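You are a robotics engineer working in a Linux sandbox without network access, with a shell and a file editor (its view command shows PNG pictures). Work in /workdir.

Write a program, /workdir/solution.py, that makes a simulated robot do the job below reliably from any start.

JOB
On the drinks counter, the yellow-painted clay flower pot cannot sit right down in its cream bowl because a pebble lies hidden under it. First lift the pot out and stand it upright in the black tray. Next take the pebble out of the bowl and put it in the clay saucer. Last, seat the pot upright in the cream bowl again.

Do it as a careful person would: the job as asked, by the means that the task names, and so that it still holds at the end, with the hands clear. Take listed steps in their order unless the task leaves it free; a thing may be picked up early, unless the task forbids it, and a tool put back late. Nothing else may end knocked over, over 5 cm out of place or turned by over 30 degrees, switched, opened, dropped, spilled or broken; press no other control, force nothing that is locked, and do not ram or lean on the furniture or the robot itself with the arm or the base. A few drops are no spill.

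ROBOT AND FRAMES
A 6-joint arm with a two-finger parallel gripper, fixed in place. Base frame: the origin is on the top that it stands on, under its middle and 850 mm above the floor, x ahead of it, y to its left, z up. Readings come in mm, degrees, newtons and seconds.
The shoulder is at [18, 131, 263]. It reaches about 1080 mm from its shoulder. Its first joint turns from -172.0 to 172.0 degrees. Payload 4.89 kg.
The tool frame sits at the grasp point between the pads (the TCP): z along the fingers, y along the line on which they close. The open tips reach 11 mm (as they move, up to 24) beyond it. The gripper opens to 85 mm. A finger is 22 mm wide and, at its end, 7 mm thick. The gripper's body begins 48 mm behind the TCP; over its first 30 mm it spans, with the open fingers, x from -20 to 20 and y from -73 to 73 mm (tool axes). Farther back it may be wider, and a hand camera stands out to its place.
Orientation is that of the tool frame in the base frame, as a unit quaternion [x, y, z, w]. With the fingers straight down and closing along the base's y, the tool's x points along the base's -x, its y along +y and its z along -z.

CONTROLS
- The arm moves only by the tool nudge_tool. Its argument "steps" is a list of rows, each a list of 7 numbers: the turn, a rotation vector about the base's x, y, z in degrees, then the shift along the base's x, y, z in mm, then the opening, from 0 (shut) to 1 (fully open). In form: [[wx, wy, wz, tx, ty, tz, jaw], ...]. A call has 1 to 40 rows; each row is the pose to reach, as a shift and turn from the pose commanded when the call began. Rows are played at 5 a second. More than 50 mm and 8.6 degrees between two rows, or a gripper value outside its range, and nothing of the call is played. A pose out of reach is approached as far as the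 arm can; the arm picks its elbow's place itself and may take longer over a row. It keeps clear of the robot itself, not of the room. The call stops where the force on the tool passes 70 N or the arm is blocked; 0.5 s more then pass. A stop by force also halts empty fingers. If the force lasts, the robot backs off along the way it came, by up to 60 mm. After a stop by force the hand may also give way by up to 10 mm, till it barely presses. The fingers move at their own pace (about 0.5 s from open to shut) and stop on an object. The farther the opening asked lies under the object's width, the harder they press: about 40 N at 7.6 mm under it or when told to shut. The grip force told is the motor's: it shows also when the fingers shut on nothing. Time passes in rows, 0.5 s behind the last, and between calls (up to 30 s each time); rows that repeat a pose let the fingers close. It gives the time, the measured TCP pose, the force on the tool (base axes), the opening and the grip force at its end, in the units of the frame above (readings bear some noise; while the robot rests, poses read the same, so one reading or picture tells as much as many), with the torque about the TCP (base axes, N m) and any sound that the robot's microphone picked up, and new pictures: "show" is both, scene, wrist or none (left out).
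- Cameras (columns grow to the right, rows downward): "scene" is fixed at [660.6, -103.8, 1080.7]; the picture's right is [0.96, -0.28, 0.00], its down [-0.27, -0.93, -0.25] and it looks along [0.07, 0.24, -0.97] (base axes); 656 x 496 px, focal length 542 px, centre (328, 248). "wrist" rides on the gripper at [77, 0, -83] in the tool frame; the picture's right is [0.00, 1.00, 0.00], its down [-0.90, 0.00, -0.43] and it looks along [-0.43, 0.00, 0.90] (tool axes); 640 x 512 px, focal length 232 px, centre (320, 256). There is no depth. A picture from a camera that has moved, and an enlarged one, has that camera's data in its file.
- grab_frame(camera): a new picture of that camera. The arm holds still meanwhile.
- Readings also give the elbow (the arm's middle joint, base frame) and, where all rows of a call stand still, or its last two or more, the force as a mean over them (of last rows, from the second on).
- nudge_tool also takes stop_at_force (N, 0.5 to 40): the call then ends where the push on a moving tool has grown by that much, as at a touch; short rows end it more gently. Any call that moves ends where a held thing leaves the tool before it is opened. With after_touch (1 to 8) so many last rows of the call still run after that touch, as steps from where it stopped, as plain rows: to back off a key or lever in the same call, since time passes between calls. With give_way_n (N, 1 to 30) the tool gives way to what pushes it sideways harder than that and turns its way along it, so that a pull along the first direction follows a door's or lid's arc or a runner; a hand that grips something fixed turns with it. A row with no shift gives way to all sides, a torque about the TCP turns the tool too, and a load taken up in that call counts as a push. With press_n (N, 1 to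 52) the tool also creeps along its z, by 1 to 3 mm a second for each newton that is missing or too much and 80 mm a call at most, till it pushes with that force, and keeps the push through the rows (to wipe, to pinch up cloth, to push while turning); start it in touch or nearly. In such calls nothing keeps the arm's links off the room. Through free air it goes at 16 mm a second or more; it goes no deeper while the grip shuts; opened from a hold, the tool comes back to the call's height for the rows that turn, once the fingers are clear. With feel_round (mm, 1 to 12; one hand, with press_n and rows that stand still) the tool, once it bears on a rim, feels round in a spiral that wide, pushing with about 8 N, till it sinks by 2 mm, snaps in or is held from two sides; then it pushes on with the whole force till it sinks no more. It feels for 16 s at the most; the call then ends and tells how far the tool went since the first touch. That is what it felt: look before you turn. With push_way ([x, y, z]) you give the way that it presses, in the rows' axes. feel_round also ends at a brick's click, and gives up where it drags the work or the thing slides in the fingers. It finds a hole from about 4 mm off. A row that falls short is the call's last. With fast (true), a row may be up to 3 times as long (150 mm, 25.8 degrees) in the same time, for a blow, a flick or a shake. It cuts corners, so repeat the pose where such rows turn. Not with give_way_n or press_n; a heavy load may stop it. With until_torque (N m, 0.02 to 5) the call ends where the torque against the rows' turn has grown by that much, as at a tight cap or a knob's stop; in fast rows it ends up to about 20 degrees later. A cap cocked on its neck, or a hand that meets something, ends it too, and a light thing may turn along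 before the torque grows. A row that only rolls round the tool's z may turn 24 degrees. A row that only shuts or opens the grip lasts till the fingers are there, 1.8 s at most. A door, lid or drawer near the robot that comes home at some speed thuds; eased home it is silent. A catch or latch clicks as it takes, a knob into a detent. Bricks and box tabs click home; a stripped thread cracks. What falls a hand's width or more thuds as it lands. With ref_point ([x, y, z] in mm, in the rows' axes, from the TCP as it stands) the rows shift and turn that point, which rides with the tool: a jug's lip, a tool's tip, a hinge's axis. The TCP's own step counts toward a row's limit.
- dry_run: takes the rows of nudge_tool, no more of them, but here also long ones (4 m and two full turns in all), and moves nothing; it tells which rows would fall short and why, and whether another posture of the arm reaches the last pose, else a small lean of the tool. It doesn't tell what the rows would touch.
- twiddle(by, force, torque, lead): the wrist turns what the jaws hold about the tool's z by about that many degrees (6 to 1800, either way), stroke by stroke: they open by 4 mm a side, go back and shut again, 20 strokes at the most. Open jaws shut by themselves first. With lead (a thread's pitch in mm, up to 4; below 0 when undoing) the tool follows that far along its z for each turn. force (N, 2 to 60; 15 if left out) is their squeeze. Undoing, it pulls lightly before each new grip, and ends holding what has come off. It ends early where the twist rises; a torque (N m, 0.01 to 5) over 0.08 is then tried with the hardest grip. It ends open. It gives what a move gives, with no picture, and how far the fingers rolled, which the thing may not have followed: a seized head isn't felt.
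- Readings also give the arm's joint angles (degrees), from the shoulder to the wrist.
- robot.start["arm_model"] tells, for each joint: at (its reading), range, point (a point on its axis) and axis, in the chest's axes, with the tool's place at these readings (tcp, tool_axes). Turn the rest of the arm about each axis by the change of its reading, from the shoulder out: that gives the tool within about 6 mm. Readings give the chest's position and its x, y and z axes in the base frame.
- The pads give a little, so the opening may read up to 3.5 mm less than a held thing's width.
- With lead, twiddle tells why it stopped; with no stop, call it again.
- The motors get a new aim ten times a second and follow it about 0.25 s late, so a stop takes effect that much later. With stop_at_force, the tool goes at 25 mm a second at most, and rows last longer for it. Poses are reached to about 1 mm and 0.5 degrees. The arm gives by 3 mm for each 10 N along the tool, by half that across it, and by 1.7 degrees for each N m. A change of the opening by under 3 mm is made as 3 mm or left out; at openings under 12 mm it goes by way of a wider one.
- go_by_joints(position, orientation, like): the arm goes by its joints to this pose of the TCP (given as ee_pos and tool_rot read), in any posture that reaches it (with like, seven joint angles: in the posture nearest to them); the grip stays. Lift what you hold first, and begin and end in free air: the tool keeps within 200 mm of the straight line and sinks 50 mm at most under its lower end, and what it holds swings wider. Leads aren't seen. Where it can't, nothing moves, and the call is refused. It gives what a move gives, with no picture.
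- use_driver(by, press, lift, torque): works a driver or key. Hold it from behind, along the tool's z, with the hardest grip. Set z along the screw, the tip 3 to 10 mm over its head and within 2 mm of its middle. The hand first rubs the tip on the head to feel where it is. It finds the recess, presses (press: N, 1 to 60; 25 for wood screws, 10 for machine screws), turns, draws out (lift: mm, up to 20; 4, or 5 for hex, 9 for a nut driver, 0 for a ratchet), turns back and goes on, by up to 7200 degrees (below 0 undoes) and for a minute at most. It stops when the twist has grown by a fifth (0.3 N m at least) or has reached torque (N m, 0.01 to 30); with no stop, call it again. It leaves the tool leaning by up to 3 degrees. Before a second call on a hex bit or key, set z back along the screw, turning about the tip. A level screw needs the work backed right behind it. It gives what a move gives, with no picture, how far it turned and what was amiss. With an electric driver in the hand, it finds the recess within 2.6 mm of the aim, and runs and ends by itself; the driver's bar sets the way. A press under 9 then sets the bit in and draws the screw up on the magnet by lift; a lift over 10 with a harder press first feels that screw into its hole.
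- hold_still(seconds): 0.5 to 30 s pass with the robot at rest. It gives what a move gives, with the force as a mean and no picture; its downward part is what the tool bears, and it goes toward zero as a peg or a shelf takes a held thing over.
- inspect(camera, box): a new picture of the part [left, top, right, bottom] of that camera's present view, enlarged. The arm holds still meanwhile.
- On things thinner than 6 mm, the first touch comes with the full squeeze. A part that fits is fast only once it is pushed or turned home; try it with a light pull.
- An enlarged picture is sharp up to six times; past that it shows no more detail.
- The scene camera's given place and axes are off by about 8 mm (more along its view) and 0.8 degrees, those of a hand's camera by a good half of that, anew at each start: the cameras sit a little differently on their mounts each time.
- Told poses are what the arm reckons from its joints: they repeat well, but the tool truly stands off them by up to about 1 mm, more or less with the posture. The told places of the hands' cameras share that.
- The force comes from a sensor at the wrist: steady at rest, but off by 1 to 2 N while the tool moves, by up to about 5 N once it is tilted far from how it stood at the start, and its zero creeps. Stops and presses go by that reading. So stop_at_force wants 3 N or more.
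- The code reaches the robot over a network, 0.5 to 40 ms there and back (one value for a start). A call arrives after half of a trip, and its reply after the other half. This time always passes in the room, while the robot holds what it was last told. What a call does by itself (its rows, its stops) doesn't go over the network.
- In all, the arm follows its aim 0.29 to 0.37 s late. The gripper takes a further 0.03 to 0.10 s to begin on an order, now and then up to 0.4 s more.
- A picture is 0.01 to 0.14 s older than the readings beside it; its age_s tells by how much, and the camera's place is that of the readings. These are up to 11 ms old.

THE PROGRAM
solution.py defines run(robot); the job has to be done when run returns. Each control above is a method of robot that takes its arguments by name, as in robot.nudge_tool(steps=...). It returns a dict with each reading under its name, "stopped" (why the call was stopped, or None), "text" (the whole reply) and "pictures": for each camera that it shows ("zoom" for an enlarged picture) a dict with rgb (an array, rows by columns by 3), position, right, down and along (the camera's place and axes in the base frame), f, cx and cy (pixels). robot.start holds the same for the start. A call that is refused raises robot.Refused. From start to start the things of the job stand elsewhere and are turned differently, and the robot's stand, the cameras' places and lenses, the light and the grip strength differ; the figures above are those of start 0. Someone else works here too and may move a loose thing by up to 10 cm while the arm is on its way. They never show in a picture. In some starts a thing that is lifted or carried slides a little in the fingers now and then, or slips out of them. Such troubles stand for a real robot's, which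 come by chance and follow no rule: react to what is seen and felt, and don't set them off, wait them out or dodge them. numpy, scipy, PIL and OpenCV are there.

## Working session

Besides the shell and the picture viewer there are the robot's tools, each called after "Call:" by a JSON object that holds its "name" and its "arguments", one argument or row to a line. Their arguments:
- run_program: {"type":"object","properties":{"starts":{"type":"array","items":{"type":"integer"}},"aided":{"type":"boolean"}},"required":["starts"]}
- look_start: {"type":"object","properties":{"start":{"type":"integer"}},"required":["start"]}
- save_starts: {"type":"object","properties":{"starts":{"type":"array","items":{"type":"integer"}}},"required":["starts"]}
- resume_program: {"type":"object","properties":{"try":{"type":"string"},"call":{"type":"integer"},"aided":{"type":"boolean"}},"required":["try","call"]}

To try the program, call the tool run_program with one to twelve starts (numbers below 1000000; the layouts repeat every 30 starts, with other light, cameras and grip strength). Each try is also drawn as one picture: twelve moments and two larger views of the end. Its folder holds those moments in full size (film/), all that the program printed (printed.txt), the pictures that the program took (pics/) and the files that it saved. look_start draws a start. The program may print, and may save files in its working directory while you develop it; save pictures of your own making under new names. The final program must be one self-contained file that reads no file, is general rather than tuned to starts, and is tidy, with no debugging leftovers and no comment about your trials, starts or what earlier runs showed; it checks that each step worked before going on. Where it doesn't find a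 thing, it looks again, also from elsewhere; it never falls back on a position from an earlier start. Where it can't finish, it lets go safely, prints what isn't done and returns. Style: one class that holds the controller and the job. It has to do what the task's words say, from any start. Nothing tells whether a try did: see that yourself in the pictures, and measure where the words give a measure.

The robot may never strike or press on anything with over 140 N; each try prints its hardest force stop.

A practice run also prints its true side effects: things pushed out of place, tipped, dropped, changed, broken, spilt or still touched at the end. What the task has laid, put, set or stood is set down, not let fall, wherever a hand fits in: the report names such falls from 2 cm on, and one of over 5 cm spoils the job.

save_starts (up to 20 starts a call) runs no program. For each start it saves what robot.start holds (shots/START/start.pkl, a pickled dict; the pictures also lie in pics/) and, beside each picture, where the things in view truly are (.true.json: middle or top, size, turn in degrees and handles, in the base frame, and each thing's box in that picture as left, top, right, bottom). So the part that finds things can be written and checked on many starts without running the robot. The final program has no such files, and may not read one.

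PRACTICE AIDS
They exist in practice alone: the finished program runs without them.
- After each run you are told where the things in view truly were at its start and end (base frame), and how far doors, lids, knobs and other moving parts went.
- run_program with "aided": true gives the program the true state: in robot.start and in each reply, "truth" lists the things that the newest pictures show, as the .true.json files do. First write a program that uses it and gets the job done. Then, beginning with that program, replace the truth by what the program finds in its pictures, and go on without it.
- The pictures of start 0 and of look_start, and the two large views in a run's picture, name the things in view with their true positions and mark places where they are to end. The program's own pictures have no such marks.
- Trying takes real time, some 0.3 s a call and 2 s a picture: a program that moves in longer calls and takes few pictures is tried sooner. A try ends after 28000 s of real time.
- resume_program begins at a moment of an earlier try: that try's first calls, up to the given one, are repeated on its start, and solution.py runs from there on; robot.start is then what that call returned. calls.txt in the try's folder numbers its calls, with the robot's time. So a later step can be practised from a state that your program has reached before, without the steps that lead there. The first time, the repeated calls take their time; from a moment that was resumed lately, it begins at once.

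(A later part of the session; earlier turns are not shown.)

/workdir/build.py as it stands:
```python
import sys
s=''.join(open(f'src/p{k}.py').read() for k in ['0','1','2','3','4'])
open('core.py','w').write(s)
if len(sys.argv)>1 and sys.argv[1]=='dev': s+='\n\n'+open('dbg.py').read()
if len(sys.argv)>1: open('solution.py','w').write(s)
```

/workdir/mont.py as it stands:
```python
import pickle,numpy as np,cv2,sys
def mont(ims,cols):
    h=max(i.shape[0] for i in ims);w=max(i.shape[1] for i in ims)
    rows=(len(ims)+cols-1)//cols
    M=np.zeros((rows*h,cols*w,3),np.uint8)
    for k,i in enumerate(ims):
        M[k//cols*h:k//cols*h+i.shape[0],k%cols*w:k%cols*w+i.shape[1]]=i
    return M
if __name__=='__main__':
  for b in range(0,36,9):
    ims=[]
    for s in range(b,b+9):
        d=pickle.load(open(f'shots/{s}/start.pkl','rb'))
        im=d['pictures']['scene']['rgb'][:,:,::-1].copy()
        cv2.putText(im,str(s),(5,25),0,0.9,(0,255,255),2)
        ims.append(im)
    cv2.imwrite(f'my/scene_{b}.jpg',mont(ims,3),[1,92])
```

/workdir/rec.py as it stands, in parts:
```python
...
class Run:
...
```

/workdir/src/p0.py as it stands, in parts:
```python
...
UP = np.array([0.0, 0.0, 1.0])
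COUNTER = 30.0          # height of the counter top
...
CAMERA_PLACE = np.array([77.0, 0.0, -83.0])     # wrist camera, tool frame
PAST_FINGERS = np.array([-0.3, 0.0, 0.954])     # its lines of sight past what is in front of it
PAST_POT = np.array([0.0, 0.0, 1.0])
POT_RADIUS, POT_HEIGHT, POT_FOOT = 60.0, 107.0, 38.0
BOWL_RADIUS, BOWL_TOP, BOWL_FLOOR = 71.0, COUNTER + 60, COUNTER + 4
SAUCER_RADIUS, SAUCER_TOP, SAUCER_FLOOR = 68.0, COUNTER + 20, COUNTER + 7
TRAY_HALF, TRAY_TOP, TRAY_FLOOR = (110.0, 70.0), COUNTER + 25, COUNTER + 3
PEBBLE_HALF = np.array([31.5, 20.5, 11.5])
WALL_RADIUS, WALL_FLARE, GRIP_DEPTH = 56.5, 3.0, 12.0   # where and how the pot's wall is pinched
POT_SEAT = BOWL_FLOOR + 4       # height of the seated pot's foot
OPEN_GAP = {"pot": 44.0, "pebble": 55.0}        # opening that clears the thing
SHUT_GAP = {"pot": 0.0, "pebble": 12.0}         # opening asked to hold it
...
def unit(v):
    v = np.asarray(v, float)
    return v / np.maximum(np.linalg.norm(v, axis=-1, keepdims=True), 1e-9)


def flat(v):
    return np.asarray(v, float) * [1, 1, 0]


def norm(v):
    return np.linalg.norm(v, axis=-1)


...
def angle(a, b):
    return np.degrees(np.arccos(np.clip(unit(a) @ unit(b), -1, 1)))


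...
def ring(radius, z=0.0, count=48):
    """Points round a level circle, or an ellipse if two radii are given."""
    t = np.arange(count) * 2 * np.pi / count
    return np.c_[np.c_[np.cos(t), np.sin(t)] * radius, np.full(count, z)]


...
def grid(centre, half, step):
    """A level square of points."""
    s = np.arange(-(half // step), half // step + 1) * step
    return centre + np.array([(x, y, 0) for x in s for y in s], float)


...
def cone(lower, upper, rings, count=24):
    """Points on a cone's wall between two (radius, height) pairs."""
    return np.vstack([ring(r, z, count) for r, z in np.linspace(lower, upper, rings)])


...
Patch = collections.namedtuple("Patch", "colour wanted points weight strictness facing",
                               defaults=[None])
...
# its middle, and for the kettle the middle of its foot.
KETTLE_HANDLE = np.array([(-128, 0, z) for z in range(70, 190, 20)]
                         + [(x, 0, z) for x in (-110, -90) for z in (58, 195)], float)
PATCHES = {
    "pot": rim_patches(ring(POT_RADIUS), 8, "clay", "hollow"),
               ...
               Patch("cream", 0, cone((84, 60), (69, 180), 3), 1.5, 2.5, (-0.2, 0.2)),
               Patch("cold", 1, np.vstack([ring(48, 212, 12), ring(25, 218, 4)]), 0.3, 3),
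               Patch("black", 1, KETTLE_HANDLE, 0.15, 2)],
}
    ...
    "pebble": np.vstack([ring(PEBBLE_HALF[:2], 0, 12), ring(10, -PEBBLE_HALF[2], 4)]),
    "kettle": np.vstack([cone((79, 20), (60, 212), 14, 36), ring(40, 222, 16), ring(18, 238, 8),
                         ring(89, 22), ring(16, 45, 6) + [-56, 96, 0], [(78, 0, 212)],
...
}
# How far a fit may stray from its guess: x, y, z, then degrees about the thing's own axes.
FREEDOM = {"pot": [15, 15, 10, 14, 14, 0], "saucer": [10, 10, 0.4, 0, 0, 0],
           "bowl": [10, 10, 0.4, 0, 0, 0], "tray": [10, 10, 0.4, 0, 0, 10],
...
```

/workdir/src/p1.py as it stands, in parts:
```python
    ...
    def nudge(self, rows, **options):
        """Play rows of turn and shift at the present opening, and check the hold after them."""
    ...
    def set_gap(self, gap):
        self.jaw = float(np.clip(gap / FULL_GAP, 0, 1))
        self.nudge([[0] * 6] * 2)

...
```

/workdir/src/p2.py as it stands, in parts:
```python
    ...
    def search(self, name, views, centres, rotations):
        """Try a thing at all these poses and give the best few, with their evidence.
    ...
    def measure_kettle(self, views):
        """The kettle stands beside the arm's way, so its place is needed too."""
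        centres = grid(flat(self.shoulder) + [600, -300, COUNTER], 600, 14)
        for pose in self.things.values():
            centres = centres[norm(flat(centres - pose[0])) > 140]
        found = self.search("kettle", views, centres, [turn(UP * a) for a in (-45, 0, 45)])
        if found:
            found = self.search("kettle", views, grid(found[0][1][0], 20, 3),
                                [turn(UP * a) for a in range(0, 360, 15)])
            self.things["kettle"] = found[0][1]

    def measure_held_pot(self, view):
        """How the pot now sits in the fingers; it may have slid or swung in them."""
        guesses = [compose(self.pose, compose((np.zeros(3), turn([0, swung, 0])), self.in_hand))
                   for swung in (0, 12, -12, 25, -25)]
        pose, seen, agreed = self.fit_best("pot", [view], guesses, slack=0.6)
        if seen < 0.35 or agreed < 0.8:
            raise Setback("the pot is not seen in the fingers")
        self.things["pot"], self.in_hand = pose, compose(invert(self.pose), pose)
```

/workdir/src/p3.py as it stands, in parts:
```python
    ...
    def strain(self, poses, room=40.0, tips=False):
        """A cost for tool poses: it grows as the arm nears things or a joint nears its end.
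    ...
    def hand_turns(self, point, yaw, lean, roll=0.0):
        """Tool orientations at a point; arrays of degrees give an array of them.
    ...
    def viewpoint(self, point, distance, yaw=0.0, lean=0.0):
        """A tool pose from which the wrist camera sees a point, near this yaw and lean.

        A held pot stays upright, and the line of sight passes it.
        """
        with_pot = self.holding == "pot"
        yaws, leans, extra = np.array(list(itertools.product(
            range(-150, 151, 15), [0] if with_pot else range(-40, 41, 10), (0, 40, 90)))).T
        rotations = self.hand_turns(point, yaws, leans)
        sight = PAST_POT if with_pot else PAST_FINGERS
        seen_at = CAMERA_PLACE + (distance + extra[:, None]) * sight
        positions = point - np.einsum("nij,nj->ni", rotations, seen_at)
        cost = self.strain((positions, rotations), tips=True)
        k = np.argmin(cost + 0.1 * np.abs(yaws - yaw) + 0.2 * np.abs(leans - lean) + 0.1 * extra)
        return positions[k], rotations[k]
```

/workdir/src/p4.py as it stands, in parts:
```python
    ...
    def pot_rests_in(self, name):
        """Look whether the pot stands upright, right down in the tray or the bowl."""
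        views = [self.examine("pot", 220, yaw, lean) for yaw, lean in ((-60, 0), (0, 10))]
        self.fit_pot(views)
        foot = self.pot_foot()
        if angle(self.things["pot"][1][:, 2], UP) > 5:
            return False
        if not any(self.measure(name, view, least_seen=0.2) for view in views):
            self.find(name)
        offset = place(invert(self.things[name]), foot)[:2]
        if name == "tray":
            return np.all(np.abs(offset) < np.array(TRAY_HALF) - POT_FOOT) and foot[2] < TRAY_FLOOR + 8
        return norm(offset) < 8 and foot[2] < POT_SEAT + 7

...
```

```bash
cd /workdir && cp solution.py my/sol_008_dev.py && cut -c1-230 runs/008_start26/log.txt | sed 's/stopped in row/STOP/; s/: the force on the tool changed.*//; s/\[.mean force.*//' 
```

```text
   [1] measure pot s True [930.2  76.5 122.7] lean 27.6 ERR [-2.8 -2.5 15.7] tilt 20 yaw -89.0 ev0.93,0.21,0.17 s1.00a1.00  
   [1] measure saucer s True [1079.5  -80.4   50. ] ERR [-0.5 11.6] tilt 0 yaw 161.0 ev1.10,0.32,0.21 s1.00a1.00  
   [1] measure tray s True [629.5 122.7  54.7] yaw 168 ERR [5.5 6.7] tilt 0 yaw -12.0 ev1.10,0.20,0.16 s1.00a1.00  
2 survey>examine 5.7 [907.7, 88.9, 335.2] F [-0.6, 0.1, -0.1] gap 85.2 0.0 q [19, 66] 
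   [3] measure pot w True [928.4  82.2 109.5] lean 19.2 ERR [-4.6  3.2  2.5] tilt 20 yaw -89.0 ev1.10 s1.00a1.00  
4 survey>examine 9.8 [826.4, 110.9, 334.9] F [0.1, 1.4, -0.4] gap 85.2 0.1 q [35, -15] 
5 survey>examine 13.6 [905.7, 138.7, 334.7] F [0.8, -0.3, -0.8] gap 85.2 0.1 q [12, -90] 
6 survey>examine 14.4 [905.0, 139.6, 316.6] F [0.7, 0.0, -0.2] gap 85.2 0.0 q [19, -89] 
   [7] measure pot w True [913.8  73.5 108.8] lean 13.9 ERR [-19.2  -5.5   1.8] tilt 20 yaw -89.0 ev1.10 s1.00a1.00  
8 survey>examine 15.5 [905.0, 139.0, 322.4] F [0.5, 0.4, -0.8] gap 85.2 0.1 q [16, -89] 
9 survey>examine 18.2 [821.8, 118.9, 324.0] F [0.4, 0.7, 0.0] gap 85.2 0.0 q [50, -49] 
10 survey>examine 20.9 [895.5, 76.2, 322.2] F [-0.7, 0.6, 0.3] gap 85.2 0.1 q [49, -10] 
   [11] measure pot w True [932.3  75.4 111.8] lean 27.2 ERR [-0.7 -3.6  4.8] tilt 20 yaw -89.0 ev1.10 s1.00a1.00  
   [11] fit_pot pot  [933.3  79.  104.6] lean 20.1 ERR [ 0.3 -0.  -2.4] tilt 20 yaw -89.0 s1.00a1.00  
12 survey>examine 24.4 [911.7, -31.9, 322.0] F [0.5, 0.9, 0.3] gap 85.2 0.1 q [3, -77] 
13 survey>examine 25.5 [913.9, -31.3, 322.0] F [0.0, 0.5, -0.5] gap 85.2 0.1 q [2, -79] ['out of reach, approached as far as the arm can: row 2 (row 2: joint 3 at its end (1 is at ']
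14 survey>examine 26.6 [921.1, -29.4, 315.6] F [-0.3, 0.5, 0.3] gap 85.2 0.0 q [2, -84] ['out of reach, approached as far as the arm can: row 2 (row 2: joint 3 at its end (1 is at ']
   [15] measure saucer w True [1082.7  -93.9   50.1] ERR [ 2.7 -1.9] tilt 0 yaw 161.0 ev1.10 s1.00a1.00  
   [15] measure saucer w True [1077.1  -91.2   50.2] ERR [-2.9  0.8] tilt 0 yaw 161.0 ev0.96,0.25,0.15 s0.79a0.95  
   [15] measure saucer w True [1084.4  -93.7   50. ] ERR [ 4.4 -1.7] tilt 0 yaw 161.0 ev1.07,0.29 s1.00a1.00  
   [15] measure saucer w True [1080.2  -96.2   50.2] ERR [ 0.2 -4.2] tilt 0 yaw 161.0 ev1.03,0.13 s0.83a0.97  
   [15] measure saucer w True [1082.7  -93.9   50.1] ERR [ 2.7 -1.9] tilt 0 yaw 161.0 ev1.10 s1.00a1.00  
16 survey>examine 29.9 [632.5, 182.1, 280.4] F [0.6, 0.0, -0.4] gap 85.2 0.0 q [90, -73] 
   [17] measure tray w True [626.3 113.6  54.8] yaw 168 ERR [ 2.3 -2.4] tilt 0 yaw -12.0 ev1.10,0.10,0.10 s1.00a1.00  
   [17] measure tray w True [620.3 117.2  56.3] yaw 168 ERR [-3.7  1.2] tilt 0 yaw -12.0 ev1.06,0.27,0.10 s0.92a0.98  
   [17] measure tray w True [626.9 112.6  55.3] yaw 168 ERR [ 2.9 -3.4] tilt 0 yaw -12.0 ev1.06,0.21,0.09 s0.98a0.98  
   [17] measure tray w False [626.9 112.6  55.3] yaw 168 ERR [ 2.9 -3.4] tilt 0 yaw -12.0 ev0.23,0.19,0.19 s0.12a1.00 s0.12a1.00 s0.12a0.33  
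   [17] measure tray w True [625.3 110.6  54.8] yaw 168 ERR [ 1.3 -5.4] tilt 0 yaw -12.0 ev0.98,0.18 s0.88a1.00  
   [17] measure tray w True [626.3 113.6  54.8] yaw 168 ERR [ 2.3 -2.4] tilt 0 yaw -12.0 ev1.10,0.10,0.10 s1.00a1.00  
   [17] measure_kettle kettle  [ 808.1 -207.9   30. ] yaw 30 ERR [0.1 2.1] tilt 0 yaw 180.0 ev1.05,0.62,0.52 ev2.19  {'wrist': array([-6.1,  1.7, -0.4, -0.3,  0.5,  0.3]), 'scene': array([ 0.8,  1.2, 23.1, -0.4,  0.6, -0.2])}
18 pot_rests_in>examine 38.1 [921.3, 70.9, 285.4] F [-0.5, 0.5, -0.2] gap 85.2 0.1 q [25, 50] 
   [19] measure pot w True [932.9  80.2 109.3] lean 19.4 ERR [-0.1  1.2  2.3] tilt 20 yaw -89.0 ev1.10,0.45,0.10 s1.00a1.00  
20 pot_rests_in>examine 41.5 [904.5, 79.3, 286.8] F [-0.3, -0.3, 0.5] gap 85.2 0.0 q [51, -10] 
   [21] measure pot w True [936.4  79.1 111. ] lean 27.8 ERR [3.4 0.1 4. ] tilt 20 yaw -89.0 ev1.10,0.43 s1.00a1.00  
   [21] fit_pot pot  [933.5  79.6 105.4] lean 19.8 ERR [ 0.5  0.6 -1.6] tilt 20 yaw -89.0 s1.00a1.00  
22 pick_pot>set_gap 42.9 [904.2, 79.4, 286.6] F [-0.1, -0.2, 0.3] gap 43.5 0.1 q [51, -9] 
23 pick_pot 44.8 [894.6, 137.0, 183.3] F [-0.1, -1.3, 1.0] gap 43.5 0.1 q [70, -9] 
25 pick_pot 47.4 [909.1, 135.9, 140.8] F [-0.3, -0.9, 0.7] gap 43.5 0.1 q [69, -9] 
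26 pick_pot>grasp>set_gap 48.8 [909.5, 134.2, 146.9] F [-1.9, -4.9, 9.1] gap 6.5 37.9 q [69, -9] 
27 pick_pot 50.3 [908.7, 135.9, 160.4] F [-0.4, -1.2, -3.3] gap 6.0 38.5 q [68, -9] 
   [28] measure_held_pot pot w  [932.6  88.9 116.5] lean 21.2 ERR [ 0.6  0.9 -0.5] tilt 20 yaw -88.0 s0.54a0.92 s0.52a0.92 s0.38a0.17 s0.54a0.92 [  2.1 -54.5   0.2] 
29 put_pot 53.1 [941.8, 148.4, 200.5] F [0.5, 0.3, -3.6] gap 6.0 37.9 q [21, -8] 
30 put_pot 57.4 [615.5, 170.0, 165.5] F [0.7, 0.2, -3.1] gap 6.0 37.7 q [106, -3] 
   [31] measure_held_pot pot w  [625.6 112.4 119.5] lean 2.4 ERR [ 1.6 -4.6 -4.5] tilt 2 yaw -90.0 s0.54a1.00 [  1.4 -56.6   4. ] 
   [31] measure tray w True [624.5 116.4  55. ] yaw 167 ERR [0.5 0.4] tilt 0 yaw -12.0 ev0.55,0.17,0.15 s0.46a1.00  
32 put_pot 58.5 [614.4, 172.2, 171.1] F [0.3, 0.7, -3.4] gap 6.0 38.1 q [106, -4] 
33 put_pot 60.1 [614.3, 172.4, 148.5] F [0.3, 0.3, -2.4] gap 6.0 38.3 q [107, -4] 
   [34] measure_held_pot pot w  [624.9 117.9 100.7] lean 1.4 ERR [ 1.9 -3.1 -3.3] tilt 3 yaw -90.0 s0.52a1.00 [  1.4 -56.8   3.3] 
   [34] measure tray w True [624.5 116.1  55. ] yaw 167 ERR [0.5 0.1] tilt 0 yaw -12.0 ev0.49,0.15,0.14 s0.44a1.00  
35 put_pot 61.4 [614.9, 171.7, 146.0] F [0.3, 0.3, -2.7] gap 6.0 38.3 q [106, -4] 
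36 put_pot>set_down>lower 64.5 [614.1, 171.4, 131.4] F [0.2, -0.3, -1.6] gap 6.0 37.8 q [107, -4] ['STOP 13
37 put_pot>release>set_gap 65.8 [614.1, 171.4, 131.4] F [0.1, 0.1, 0.1] gap 44.0 0.1 q [107, -4] 
38 put_pot>release 67.9 [612.7, 182.0, 190.5] F [0.0, 0.2, -0.7] gap 44.0 0.0 q [104, -3] 
39 pot_rests_in>examine 71.0 [631.3, 107.3, 265.7] F [-0.6, 0.8, -0.4] gap 44.0 0.1 q [100, 46] 
   [40] measure pot w True [621.4 122.7  92. ] lean 2.2 ERR [0.4 2.7 5. ] tilt 0 yaw -92.0 ev1.10,0.12 s1.00a1.00  
41 pot_rests_in>examine 74.3 [609.9, 118.3, 272.0] F [-0.3, -0.6, -0.1] gap 44.0 0.0 q [111, -15] 
   [42] measure pot w True [617.  119.3  92.2] lean 1.7 ERR [-4.  -0.7  5.2] tilt 0 yaw -92.0 ev1.09,0.20 s1.00a1.00  
   [42] fit_pot pot  [620.9 120.3  85.3] lean 0.2 ERR [-0.1  0.3 -1.7] tilt 0 yaw -92.0 s1.00a1.00  
   [42] measure tray w True [624.2 115.8  54.9] yaw 168 ERR [ 0.2 -0.2] tilt 0 yaw -12.0 ev0.65 s0.65a1.00  
   [43] measure bowl s True [953.6  80.4  90. ] ERR [1.6 0.4] tilt 0 yaw -90.0 ev1.07,0.19,0.19 s1.00a1.00  
44 pebble_in_saucer>examine 78.8 [949.4, 116.3, 192.7] F [-0.3, 0.0, -0.1] gap 44.0 0.0 q [18, -94] 
   [45] measure bowl w True [951.7  80.9  90.5] ERR [-0.3  0.9] tilt 0 yaw -90.0 ev0.68 s0.83a1.00  
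46 pebble_in_saucer>examine 80.2 [950.4, 100.7, 144.8] F [-0.5, 0.6, 0.6] gap 44.0 0.0 q [27, -97] 
   [47] measure pebble w True [952.5  83.2  45.6] yaw -90 ERR [-1.5 -0.8 -0.4] tilt 0 yaw -89.0 s1.00a0.44 s1.00a0.90 s1.00a0.90 s1.00a0.48  
   [47] measure bowl w True [952.   80.8  91.1] ERR [-0.   0.8] tilt 0 yaw -90.0 ev0.80,0.18 s0.79a1.00  
   [47] measure saucer w False [1079.4  -91.8   50.2] ERR [-0.6  0.2] tilt 0 yaw 161.0 ev0.22,0.12,0.12 s0.21a0.80 s0.23a0.00 s0.17a0.00  
48 pick_pebble>set_gap 81.8 [950.6, 100.4, 145.0] F [-0.8, 0.5, -0.2] gap 54.8 0.0 q [27, -97] 
49 pick_pebble 82.9 [952.7, 84.8, 124.8] F [-0.4, 0.4, 0.4] gap 54.8 0.1 q [26, -92] 
   [50] measure pebble w True [952.5  82.3  45.6] yaw 91 ERR [-1.5 -1.7 -0.4] tilt 0 yaw -89.0 s1.00a0.85 s1.00a0.94 s1.00a0.65 s0.94a0.40  
51 pick_pebble 84.2 [952.3, 83.7, 120.1] F [-0.3, 0.2, 0.0] gap 54.8 0.2 q [28, -93] 
52 pick_pebble 86.8 [952.1, 82.8, 71.0] F [0.0, 0.2, 0.0] gap 54.8 0.2 q [31, -93] 
53 pick_pebble>lower 89.1 [952.3, 83.6, 59.7] F [-0.1, 0.6, 0.7] gap 54.8 0.1 q [30, -93] 
54 pick_pebble>grasp>set_gap 90.3 [952.4, 83.6, 60.1] F [0.1, 0.3, 0.9] gap 40.8 39.5 q [30, -93] 
55 pick_pebble 92.8 [952.1, 83.9, 129.3] F [-0.8, 0.7, -1.3] gap 40.8 38.2 q [26, -93] 
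56 put_pebble 94.1 [952.5, 84.1, 169.3] F [-0.4, 0.3, -1.2] gap 40.8 38.8 q [21, -93] 
57 put_pebble 96.6 [946.2, -50.4, 168.9] F [-0.1, 0.0, -1.2] gap 40.8 38.4 q [46, -120] 
58 put_pebble 98.9 [1061.5, -80.9, 169.3] F [-0.2, -1.5, -1.3] gap 40.8 38.7 q [18, -144] 
59 put_pebble 100.8 [1061.6, -79.7, 119.3] F [-0.2, -1.4, -1.1] gap 40.8 38.3 q [19, -144] 
   [60] measure saucer w True [1079.2  -90.6   49.9] ERR [-0.8  1.4] tilt 0 yaw 161.0 ev0.56,0.12,0.12 s0.50a1.00  
61 put_pebble 101.9 [1061.7, -78.8, 114.0] F [0.0, -1.5, -1.2] gap 40.8 38.5 q [18, -143] 
62 put_pebble 104.0 [1062.2, -79.2, 82.4] F [0.2, -1.2, -1.2] gap 40.8 38.7 q [17, -144] 
63 put_pebble>set_down>lower 107.2 [1062.4, -78.9, 68.1] F [0.1, -1.4, 0.1] gap 40.8 38.7 q [16, -144] ['STOP 14
64 put_pebble>release>set_gap 108.5 [1062.4, -78.9, 68.1] F [0.3, -1.9, -0.6] gap 54.8 0.0 q [16, -144] 
65 put_pebble>release 110.8 [1052.5, -67.8, 126.4] F [-0.1, -2.2, -1.4] gap 54.8 0.1 q [26, -143] 
66 pebble_in_saucer>examine 111.7 [1053.1, -67.8, 142.8] F [-0.3, -1.4, -1.5] gap 54.8 0.1 q [25, -143] 
67 pebble_in_saucer>examine 113.8 [1025.4, -56.7, 143.3] F [0.0, -0.8, -0.5] gap 54.8 0.0 q [26, -156] 
   [68] measure pebble w True [1074.1  -91.7   45.6] yaw 128 ERR [-0.9  0.3 -2.4] tilt 0 yaw -50.0 ev1.32,0.44,0.43 s1.00a0.96  
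   [68] measure bowl w False [952.   80.8  91.1] ERR [-0.   0.8] tilt 0 yaw -90.0 ev0.17,0.10,0.08 s0.17a0.00 s0.06a0.00 s0.19a0.00  
   [68] measure saucer w True [1079.   -91.3   49.9] ERR [-1.   0.7] tilt 0 yaw 161.0 ev0.64 s1.00a1.00  
69 pot_rests_in>examine 121.0 [628.2, 112.4, 265.8] F [-0.7, 0.4, 0.1] gap 54.8 0.1 q [100, 46] 
   [70] measure pot w True [631.9 106.9  97. ] lean 30.5 ERR [ 10.9 -13.1  10. ] tilt 0 yaw -92.0 ev1.10,0.12 s1.00a1.00  
71 pot_rests_in>examine 124.4 [604.7, 125.5, 270.0] F [-0.3, -0.3, -0.1] gap 54.8 0.1 q [111, -15] 
   [72] measure pot w True [616.8 119.6  92.4] lean 1.7 ERR [-4.2 -0.4  5.4] tilt 0 yaw -92.0 ev1.09,0.14 s1.00a1.00  
   [72] fit_pot pot  [620.9 120.8  85.5] lean 0.2 ERR [-0.1  0.8 -1.5] tilt 0 yaw -92.0 s1.00a1.00  
   [72] measure bowl w False [952.   80.8  91.1] ERR [-0.   0.8] tilt 0 yaw -90.0 ev0.19,0.13,0.12 s0.12a0.00 s0.19a0.00 s0.06a0.00  
   [72] measure bowl w True [955.4  81.8  90. ] ERR [3.4 1.8] tilt 0 yaw -90.0 ev0.44,0.11,0.08 s0.42a1.00  
73 pick_pot>set_gap 125.8 [604.6, 125.5, 270.0] F [-0.5, -0.8, -0.1] gap 44.0 0.0 q [111, -15] 
74 pick_pot 127.8 [611.5, 178.5, 171.0] F [-0.2, 0.0, 0.2] gap 44.0 0.0 q [106, -4] 
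76 pick_pot 130.3 [610.8, 176.2, 128.8] F [-0.3, -0.1, -0.1] gap 44.0 0.0 q [109, -4] 
77 pick_pot>grasp>set_gap 131.8 [611.8, 175.3, 132.2] F [0.4, -1.7, 7.5] gap 6.8 37.7 q [109, -3] 
78 pick_pot 133.0 [610.9, 176.6, 148.9] F [-0.5, 0.4, -3.4] gap 4.8 36.4 q [108, -4] 
   [79] measure_held_pot pot w  [617.9 129.4  98.3] lean 7.6 ERR [-0.1  0.4 -1.7] tilt 9 yaw -95.0 s0.54a1.00 [  2.1 -54.8   0.8] 
80 put_pot 135.0 [609.7, 189.5, 165.8] F [-0.1, -0.1, -3.1] gap 4.8 36.1 q [105, 0] 
81 put_pot 136.2 [609.4, 189.7, 201.7] F [-0.6, 0.2, -4.0] gap 4.8 36.4 q [103, 0] 
82 put_pot 140.4 [949.0, 135.8, 201.6] F [-0.5, 0.0, -3.1] gap 4.8 36.3 q [16, -7] 
   [83] measure_held_pot pot w  [955.9  83.9 158.6] lean 0.7 ERR [-0.1  1.9 -0.4] tilt 2 yaw -95.0 s0.54a0.92 s0.52a0.92 s0.52a0.24 s0.54a0.92 [  2.3 -54.   -0.2] 
   [83] measure bowl w True [951.4  80.9  90.2] ERR [-0.6  0.9] tilt 0 yaw -90.0 ev0.51,0.12,0.10 s0.46a1.00  
84 put_pot 141.5 [944.6, 132.8, 200.4] F [-0.3, 0.4, -3.5] gap 4.8 36.4 q [20, -7] 
85 put_pot 144.4 [944.4, 134.3, 147.2] F [-0.4, 0.4, -3.2] gap 4.8 36.2 q [27, -7] 
   [86] measure_held_pot pot w  [952.5  80.2 104. ] lean 0.9 ERR [ 1.5  0.2 -1. ] tilt 1 yaw -95.0 s0.54a0.96 [  1.9 -55.1   0.9] 
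   [86] measure bowl w True [951.8  80.7  90.2] ERR [-0.2  0.7] tilt 0 yaw -90.0 ev0.17,0.17,0.15 s0.35a1.00  
87 put_pot 145.6 [943.5, 133.9, 147.4] F [-0.5, 0.0, -2.9] gap 4.8 36.1 q [26, -7] 
88 put_pot>set_down>lower 149.1 [945.2, 134.3, 130.6] F [0.1, 0.1, -3.1] gap 4.8 37.2 q [26, -7] ['STOP 14
89 put_pot>release>set_gap 150.3 [944.4, 134.0, 130.9] F [0.0, 0.5, -0.4] gap 44.0 0.1 q [27, -7] 
90 put_pot>release 152.4 [943.0, 146.1, 190.1] F [-0.2, 0.5, -1.1] gap 44.0 0.1 q [18, -6] 
91 pot_rests_in>examine 155.7 [946.7, 89.4, 266.9] F [-0.5, -0.2, -0.7] gap 44.0 0.1 q [26, 54] 
   [92] measure pot w True [950.9  82.   89.9] lean 0.8 ERR [-0.1  2.   1.9] tilt 0 yaw -95.0 ev1.02,0.12 s1.00a1.00  
93 pot_rests_in>examine 159.1 [939.3, 81.1, 270.2] F [-0.2, 0.0, -0.4] gap 44.0 0.0 q [41, -9] 
   [94] measure pot w True [949.7  81.   89.4] lean 0.3 ERR [-1.3  1.   1.4] tilt 0 yaw -95.0 ev1.08,0.19 s1.00a1.00  
   [94] fit_pot pot  [951.4  80.7  86. ] lean 0.8 ERR [ 0.4  0.7 -2. ] tilt 0 yaw -95.0 s1.00a1.00  
   [94] measure bowl w False [951.8  80.7  90.2] ERR [-0.2  0.7] tilt 0 yaw -90.0 ev0.26 s0.19a0.00  
   [94] measure bowl w True [950.5  80.6  90.1] ERR [-1.5  0.6] tilt 0 yaw -90.0 ev0.29,0.20 s0.00a0.00 s0.38a1.00  
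95  160.3 [939.4, 81.2, 319.7] F [-0.9, 0.1, -0.5] gap 44.0 0.1 q [34, -9] 
!! Done: the pebble lies in the saucer and the pot sits upright in the bowl.
```

View /workdir/runs/008_start26/film.png

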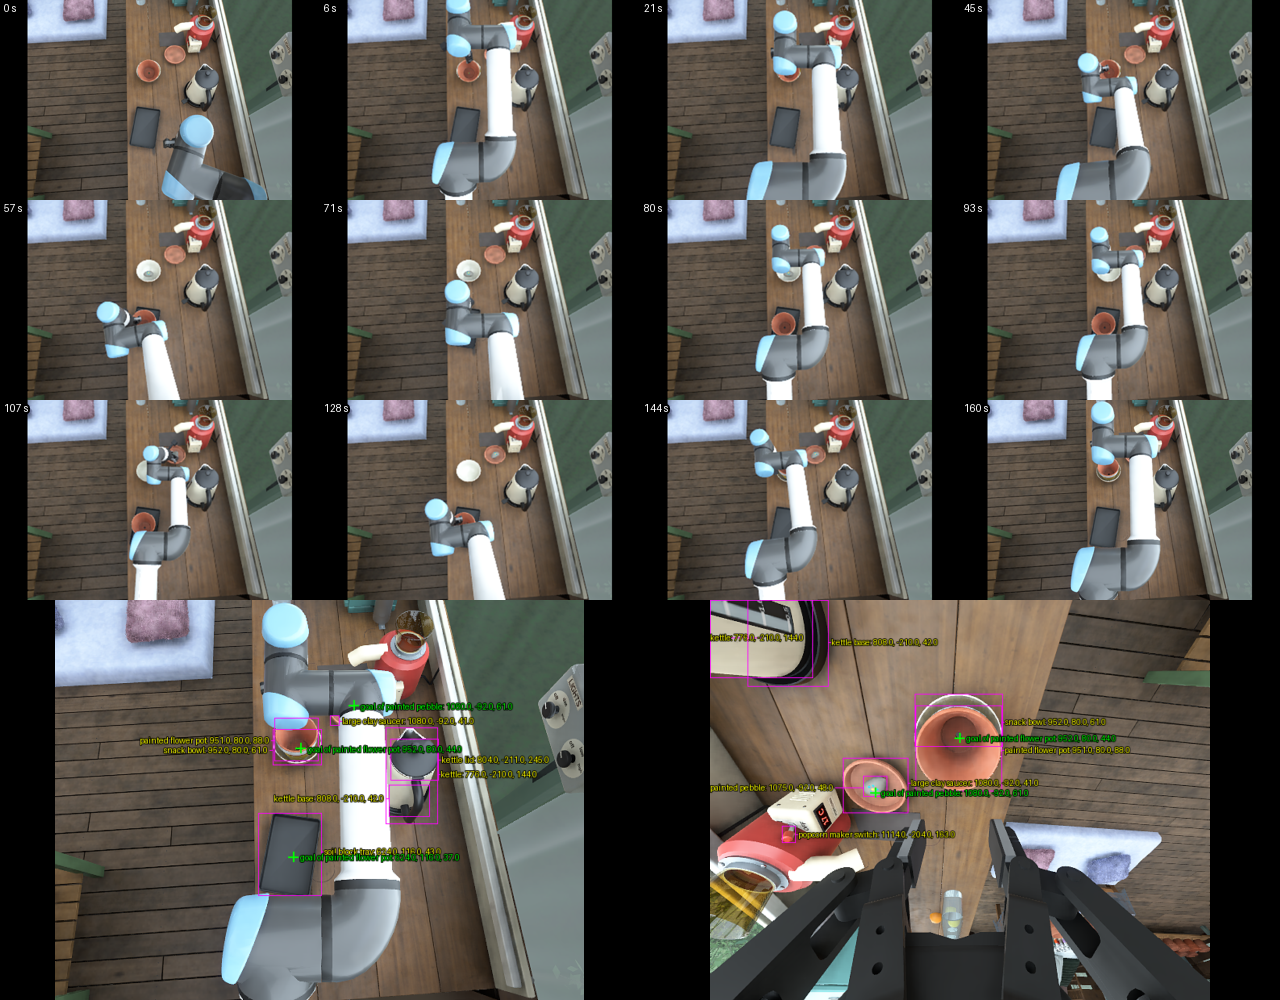

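```bash
cd /workdir && python3 - <<'E'
from rec import *
for pre in ('008_start10','008_start26'):
    R=Run(pre); last=None
    for n,r in R.calls.items():
        if r['holding']=='pot' and r['name']=='nudge_tool' and R.calls[n-1]['name']=='grab_frame':
            p,A=r['in_hand']; ax=A[:,2]
            out=unit(-p-(-p@ax)*ax); rim=p+56.5*out
            print(n,p,'flare %.1f'%np.degrees(np.arctan2(ax[1]*np.sign(p[1]),-ax[2])),'swing %.1f'%np.degrees(np.arctan2(ax[0],-ax[2])),rim,r['reply']['finger_gap'])
E
grep -c . runs/008_start10/log.txt; grep -E "kettle|fit_pot|held|!!|pebble w|grasp|lower" runs/008_start10/log.txt | cut -c1-210
```

```text
23 [  1.6 -51.8  -2.6] flare 13.0 swing 0.3 [ -0.1   3.2 -15.2] 6.5
26 [  2.6 -52.8   1. ] flare 11.2 swing 3.3 [  0.3   2.6 -10.2] 4.8
29 [  2.8 -52.8   0.2] flare 11.4 swing 3.2 [  0.4   2.5 -11.1] 4.8
72 [ -0.3 -53.4   1. ] flare 11.0 swing 0.4 [ 0.1  2.  -9.8] 7.1
76 [  0.3 -52.9  -0.1] flare 12.1 swing -0.2 [ -0.1   2.3 -11.9] 7.1
79 [ -0.1 -53.4   1.1] flare 11.4 swing 0.5 [  0.1   2.  -10.1] 7.1
29 [  2.1 -54.5   0.2] flare 11.4 swing 0.3 [ -0.1   0.8 -10.9] 6.0
32 [  1.4 -56.6   4. ] flare 9.2 swing -0.2 [-0.  -0.8 -5. ] 6.0
35 [  1.4 -56.8   3.3] flare 10.3 swing 0.6 [ 0.1 -1.2 -6.7] 6.0
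80 [  2.1 -54.8   0.8] flare 11.0 swing 0.3 [-0.   0.6 -9.9] 4.8
84 [  2.3 -54.   -0.2] flare 11.8 swing 0.3 [ -0.1   1.2 -11.7] 4.8
87 [  1.9 -55.1   0.9] flare 11.1 swing 1.0 [  0.1   0.3 -10. ] 4.8
115
   [7] fit_pot pot  [725.5  76.3  96.6] lean 21.1 ERR [  2.5  -2.7 -10.4] tilt 20 yaw -89.0 s1.00a0.98  
   [11] measure_kettle kettle  [ 858.9 -204.9   30. ] yaw 150 ERR [0.9 5.1] tilt 0 yaw 180.0 ev1.39,0.66,0.64 ev2.15  {'wrist': array([  2. ,  -0.3, -15.2,   0.2,   0.3,  -0. ]), 'scene': array([-1.6,  5.5,  4.
   [15] fit_pot pot  [724.2  81.5 104.2] lean 20.4 ERR [ 1.2  2.5 -2.8] tilt 20 yaw -89.0 s1.00a1.00  
20 pick_pot>grasp>set_gap 43.7 [700.3, 134.5, 145.6] F [-1.8, -5.3, 8.1] gap 7.5 37.9 q [110, -8] ['mean force: [-1.89, -4.06, 5.41]']
   [22] measure_held_pot pot w  [722.2  94.1 118. ] lean 21.2 ERR [-0.8  4.1  1. ] tilt 20 yaw -87.0 s0.50a0.96 [  1.6 -51.8  -2.6] 
   [25] measure_held_pot pot w  [394.1  16.7 120.2] lean 3.4 ERR [ 1.1  1.7 -0.8] tilt 2 yaw -92.0 s0.54a1.00 [  2.6 -52.8   1. ] 
   [28] measure_held_pot pot w  [392.3  22.1 101.6] lean 0.4 ERR [ 0.3  2.1 -0.4] tilt 2 yaw -92.0 s0.54a1.00 [  2.8 -52.8   0.2] 
30 put_pot>set_down>lower 58.5 [385.0, 71.9, 129.7] F [-0.5, 0.1, -1.7] gap 4.8 36.4 q [145, -14] ['stopped in row 11: the force on the tool changed by as much as was asked; the commanded po']
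   [36] fit_pot pot  [393.6  18.8  83.9] lean 1.4 ERR [ 0.6 -0.2 -3.1] tilt 0 yaw -92.0 s1.00a1.00  
   [41] measure pebble w True [742.7  83.4  45.5] yaw 89 ERR [-1.3 -1.6 -0.5] tilt 0 yaw -89.0 ev0.91,0.36,0.35 s1.00a0.38 s1.00a0.92 s1.00a0.96  
   [44] measure pebble w True [742.9  83.1  45.5] yaw 89 ERR [-1.1 -1.9 -0.5] tilt 0 yaw -89.0 ev0.85,0.32,0.30 s1.00a0.35 s1.00a0.38 s1.00a1.00  
47 pick_pebble>lower 83.1 [743.5, 84.9, 59.3] F [1.2, 0.1, 0.8] gap 54.7 0.0 q [90, -91] 
48 pick_pebble>grasp>set_gap 84.3 [743.5, 84.8, 59.0] F [0.6, 0.4, 0.8] gap 40.5 38.8 q [90, -91] ['mean force: [0.7, 0.19, 0.98]']
56 put_pebble>set_down>lower 99.1 [947.2, 125.0, 64.8] F [0.7, 0.0, 0.3] gap 39.4 38.8 q [51, -137] ['stopped in row 12: the force on the tool changed by as much as was asked; the commanded po']
   [60] measure pebble w True [951.4 118.   45.6] yaw 138 ERR [-0.6 -0.  -2.4] tilt 0 yaw -38.0 s1.00a0.31 s1.00a0.54 s1.00a0.94 s1.00a0.94  
   [64] fit_pot pot  [394.1  18.7  83.9] lean 1.3 ERR [ 1.1 -0.3 -3.1] tilt 0 yaw -92.0 s1.00a1.00  
69 pick_pot>grasp>set_gap 121.7 [394.3, 76.2, 131.3] F [-0.2, -0.5, 6.9] gap 10.9 37.5 q [145, -6] ['mean force: [-0.04, -0.43, 4.91]']
   [71] measure_held_pot pot w  [393.8  31.1  97.4] lean 7.7 ERR [ 0.8  1.1 -1.6] tilt 9 yaw -92.0 s0.52a1.00 [ -0.3 -53.4   1. ] 
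   [75] measure_held_pot pot w  [744.9  79.7 158.2] lean 1.6 ERR [-0.1  2.7 -0.8] tilt 2 yaw -92.0 s0.52a0.92 s0.52a0.92 s0.52a0.96 [  0.3 -52.9  -0.1] 
   [78] measure_held_pot pot w  [743.5  80.2 105. ] lean 1.1 ERR [ 1.5  1.2 -2. ] tilt 0 yaw -92.0 s0.52a1.00 [ -0.1 -53.4   1.1] 
80 put_pot>set_down>lower 138.7 [742.8, 133.9, 130.1] F [0.5, -0.1, -1.1] gap 7.1 39.4 q [84, 4] ['stopped in row 15: the force on the tool changed by as much as was asked; the commanded po']
   [86] fit_pot pot  [743.1  81.2  83.3] lean 1.2 ERR [ 2.1  0.2 -4.7] tilt 0 yaw -93.0 s1.00a1.00  
!! Done: the pebble lies in the saucer and the pot sits upright in the bowl.
```

```bash
cd /workdir && python3 - <<'E'
s=open('src/p0.py').read()
s=s.replace("56.5, 3.0, 12.0 ","55.5, 11.0, 12.0 ")
s=s.replace("POT_SEAT = BOWL_FLOOR + 4       # height of the seated pot's foot\n","")
s=s.replace("POT_RADIUS, POT_HEIGHT, POT_FOOT = 60.0, 107.0, 38.0","POT_RADIUS, POT_HEIGHT, POT_FOOT = 59.5, 105.0, 38.0")
s=s.replace("TRAY_FLOOR = (110.0, 70.0), COUNTER + 25, COUNTER + 3","TRAY_FLOOR = (109.0, 69.0), COUNTER + 24, COUNTER + 4")
a=s.index("KETTLE_HANDLE = "); b=s.index("PATCHES = {"); s=s[:a]+s[b:]
s=s.replace(''', 0.3, 3),
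               Patch("black", 1, KETTLE_HANDLE, 0.15, 2)],''',", 0.3, 3)],")
a=s.index('    "kettle": np.vstack([cone((79'); b=s.index("}\n# How far a fit")
s=s[:a]+'''    "kettle": np.vstack([cone((79, 20), (60, 212), 14, 36), ring(40, 222, 16), ring(22, 238, 8),
                         ring(89, 22)]),
'''+s[b:]
open('src/p0.py','w').write(s)
s=open('src/p4.py').read()
s=s.replace("POT_SEAT","BOWL_FLOOR")
s=s.replace('''        if angle(self.things["pot"][1][:, 2], UP) > 5:
            return False
''','''        if angle(self.things["pot"][1][:, 2], UP) > 5 or norm(flat(foot - self.things[name][0])) > 150:
            return False
''')
open('src/p4.py','w').write(s)
s=open('src/p2.py').read()
a=s.index('        found = self.search("kettle", views, centres'); b=s.index("    def measure_held_pot")
s=s[:a]+'''        found = self.search("kettle", views, centres, [np.eye(3)])
        if found:
            found = self.search("kettle", views, grid(found[0][1][0], 20, 2), [np.eye(3)])
            self.things["kettle"] = found[0][1]

'''+s[b:]
open('src/p2.py','w').write(s)
s=open('src/p1.py').read()
s=s.replace("self.nudge([[0] * 6] * 2)","self.nudge([[0] * 6] * 4)")
open('src/p1.py','w').write(s)
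s=open('src/p3.py').read()
a=s.index("        yaws, leans, extra = ")
s=s[:a]+'''        yaws, leans, extra, short = np.array(list(itertools.product(
            range(-150, 151, 15), [0] if with_pot else range(-40, 41, 10), (0, 40, 90),
            (0, 0.2 * distance, 0.4 * distance)))).T
        rotations = self.hand_turns(point, yaws, leans)
        sight = PAST_POT if with_pot else PAST_FINGERS
        seen_at = CAMERA_PLACE + (distance + extra[:, None]) * sight
        positions = (point - np.einsum("nij,nj->ni", rotations, seen_at)
                     - short[:, None] * unit(flat(point - self.shoulder)))
        k = np.argmin(self.strain((positions, rotations), tips=True) + 0.1 * np.abs(yaws - yaw)
                      + 0.2 * np.abs(leans - lean) + 0.1 * extra + 0.15 * short)
        return positions[k], rotations[k]
'''
open('src/p3.py','w').write(s)
E
python3 build.py dev
cat > summ.py <<'E'
import sys,glob,re,numpy as np
for d in sorted(glob.glob(f'runs/{sys.argv[1]}*'),key=lambda d:(d.split('_')[0],int(d.split('start')[1].split('_')[0]))):
    L=open(d+'/log.txt').read().split('\n'); o={}; cal=False; ev=[]
    for l in L:
        m=re.search(r'\[(\d+)\] (\w+) (\w+) (\w?) ?(True|False)?.*ERR \[([^\]]*)\]',l)
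        if m:
            if m[2]=='measure_kettle': cal=True
            if cal and m[5]=='False': ev.append(f'no {m[3]}{m[4]}@{m[1]}')
            elif cal and not (m[2]=='measure' and m[3]=='pot'):
                k=m[3] if m[2]!='measure_held_pot' else 'held'; e=np.array(m[6].split(),float); o[k]=max(o.get(k,0),np.linalg.norm(e))
        if l.startswith('!!') and 'Done' not in l: ev.append(l[3:70])
        if 'out of reach' in l: ev.append('reach@'+l.split()[0])
        if 'stopped' in l and 'as much as was asked' not in l: ev.append('STOP@'+l.split()[0])
        if re.search('sound|thud|heard',l): ev.append('SOUND@'+l.split()[0])
    print(d[5:],' '.join(f'{k[:4]}{v:.0f}' for k,v in o.items()),'|','; '.join(ev))
E
```

```text
(no output)
```

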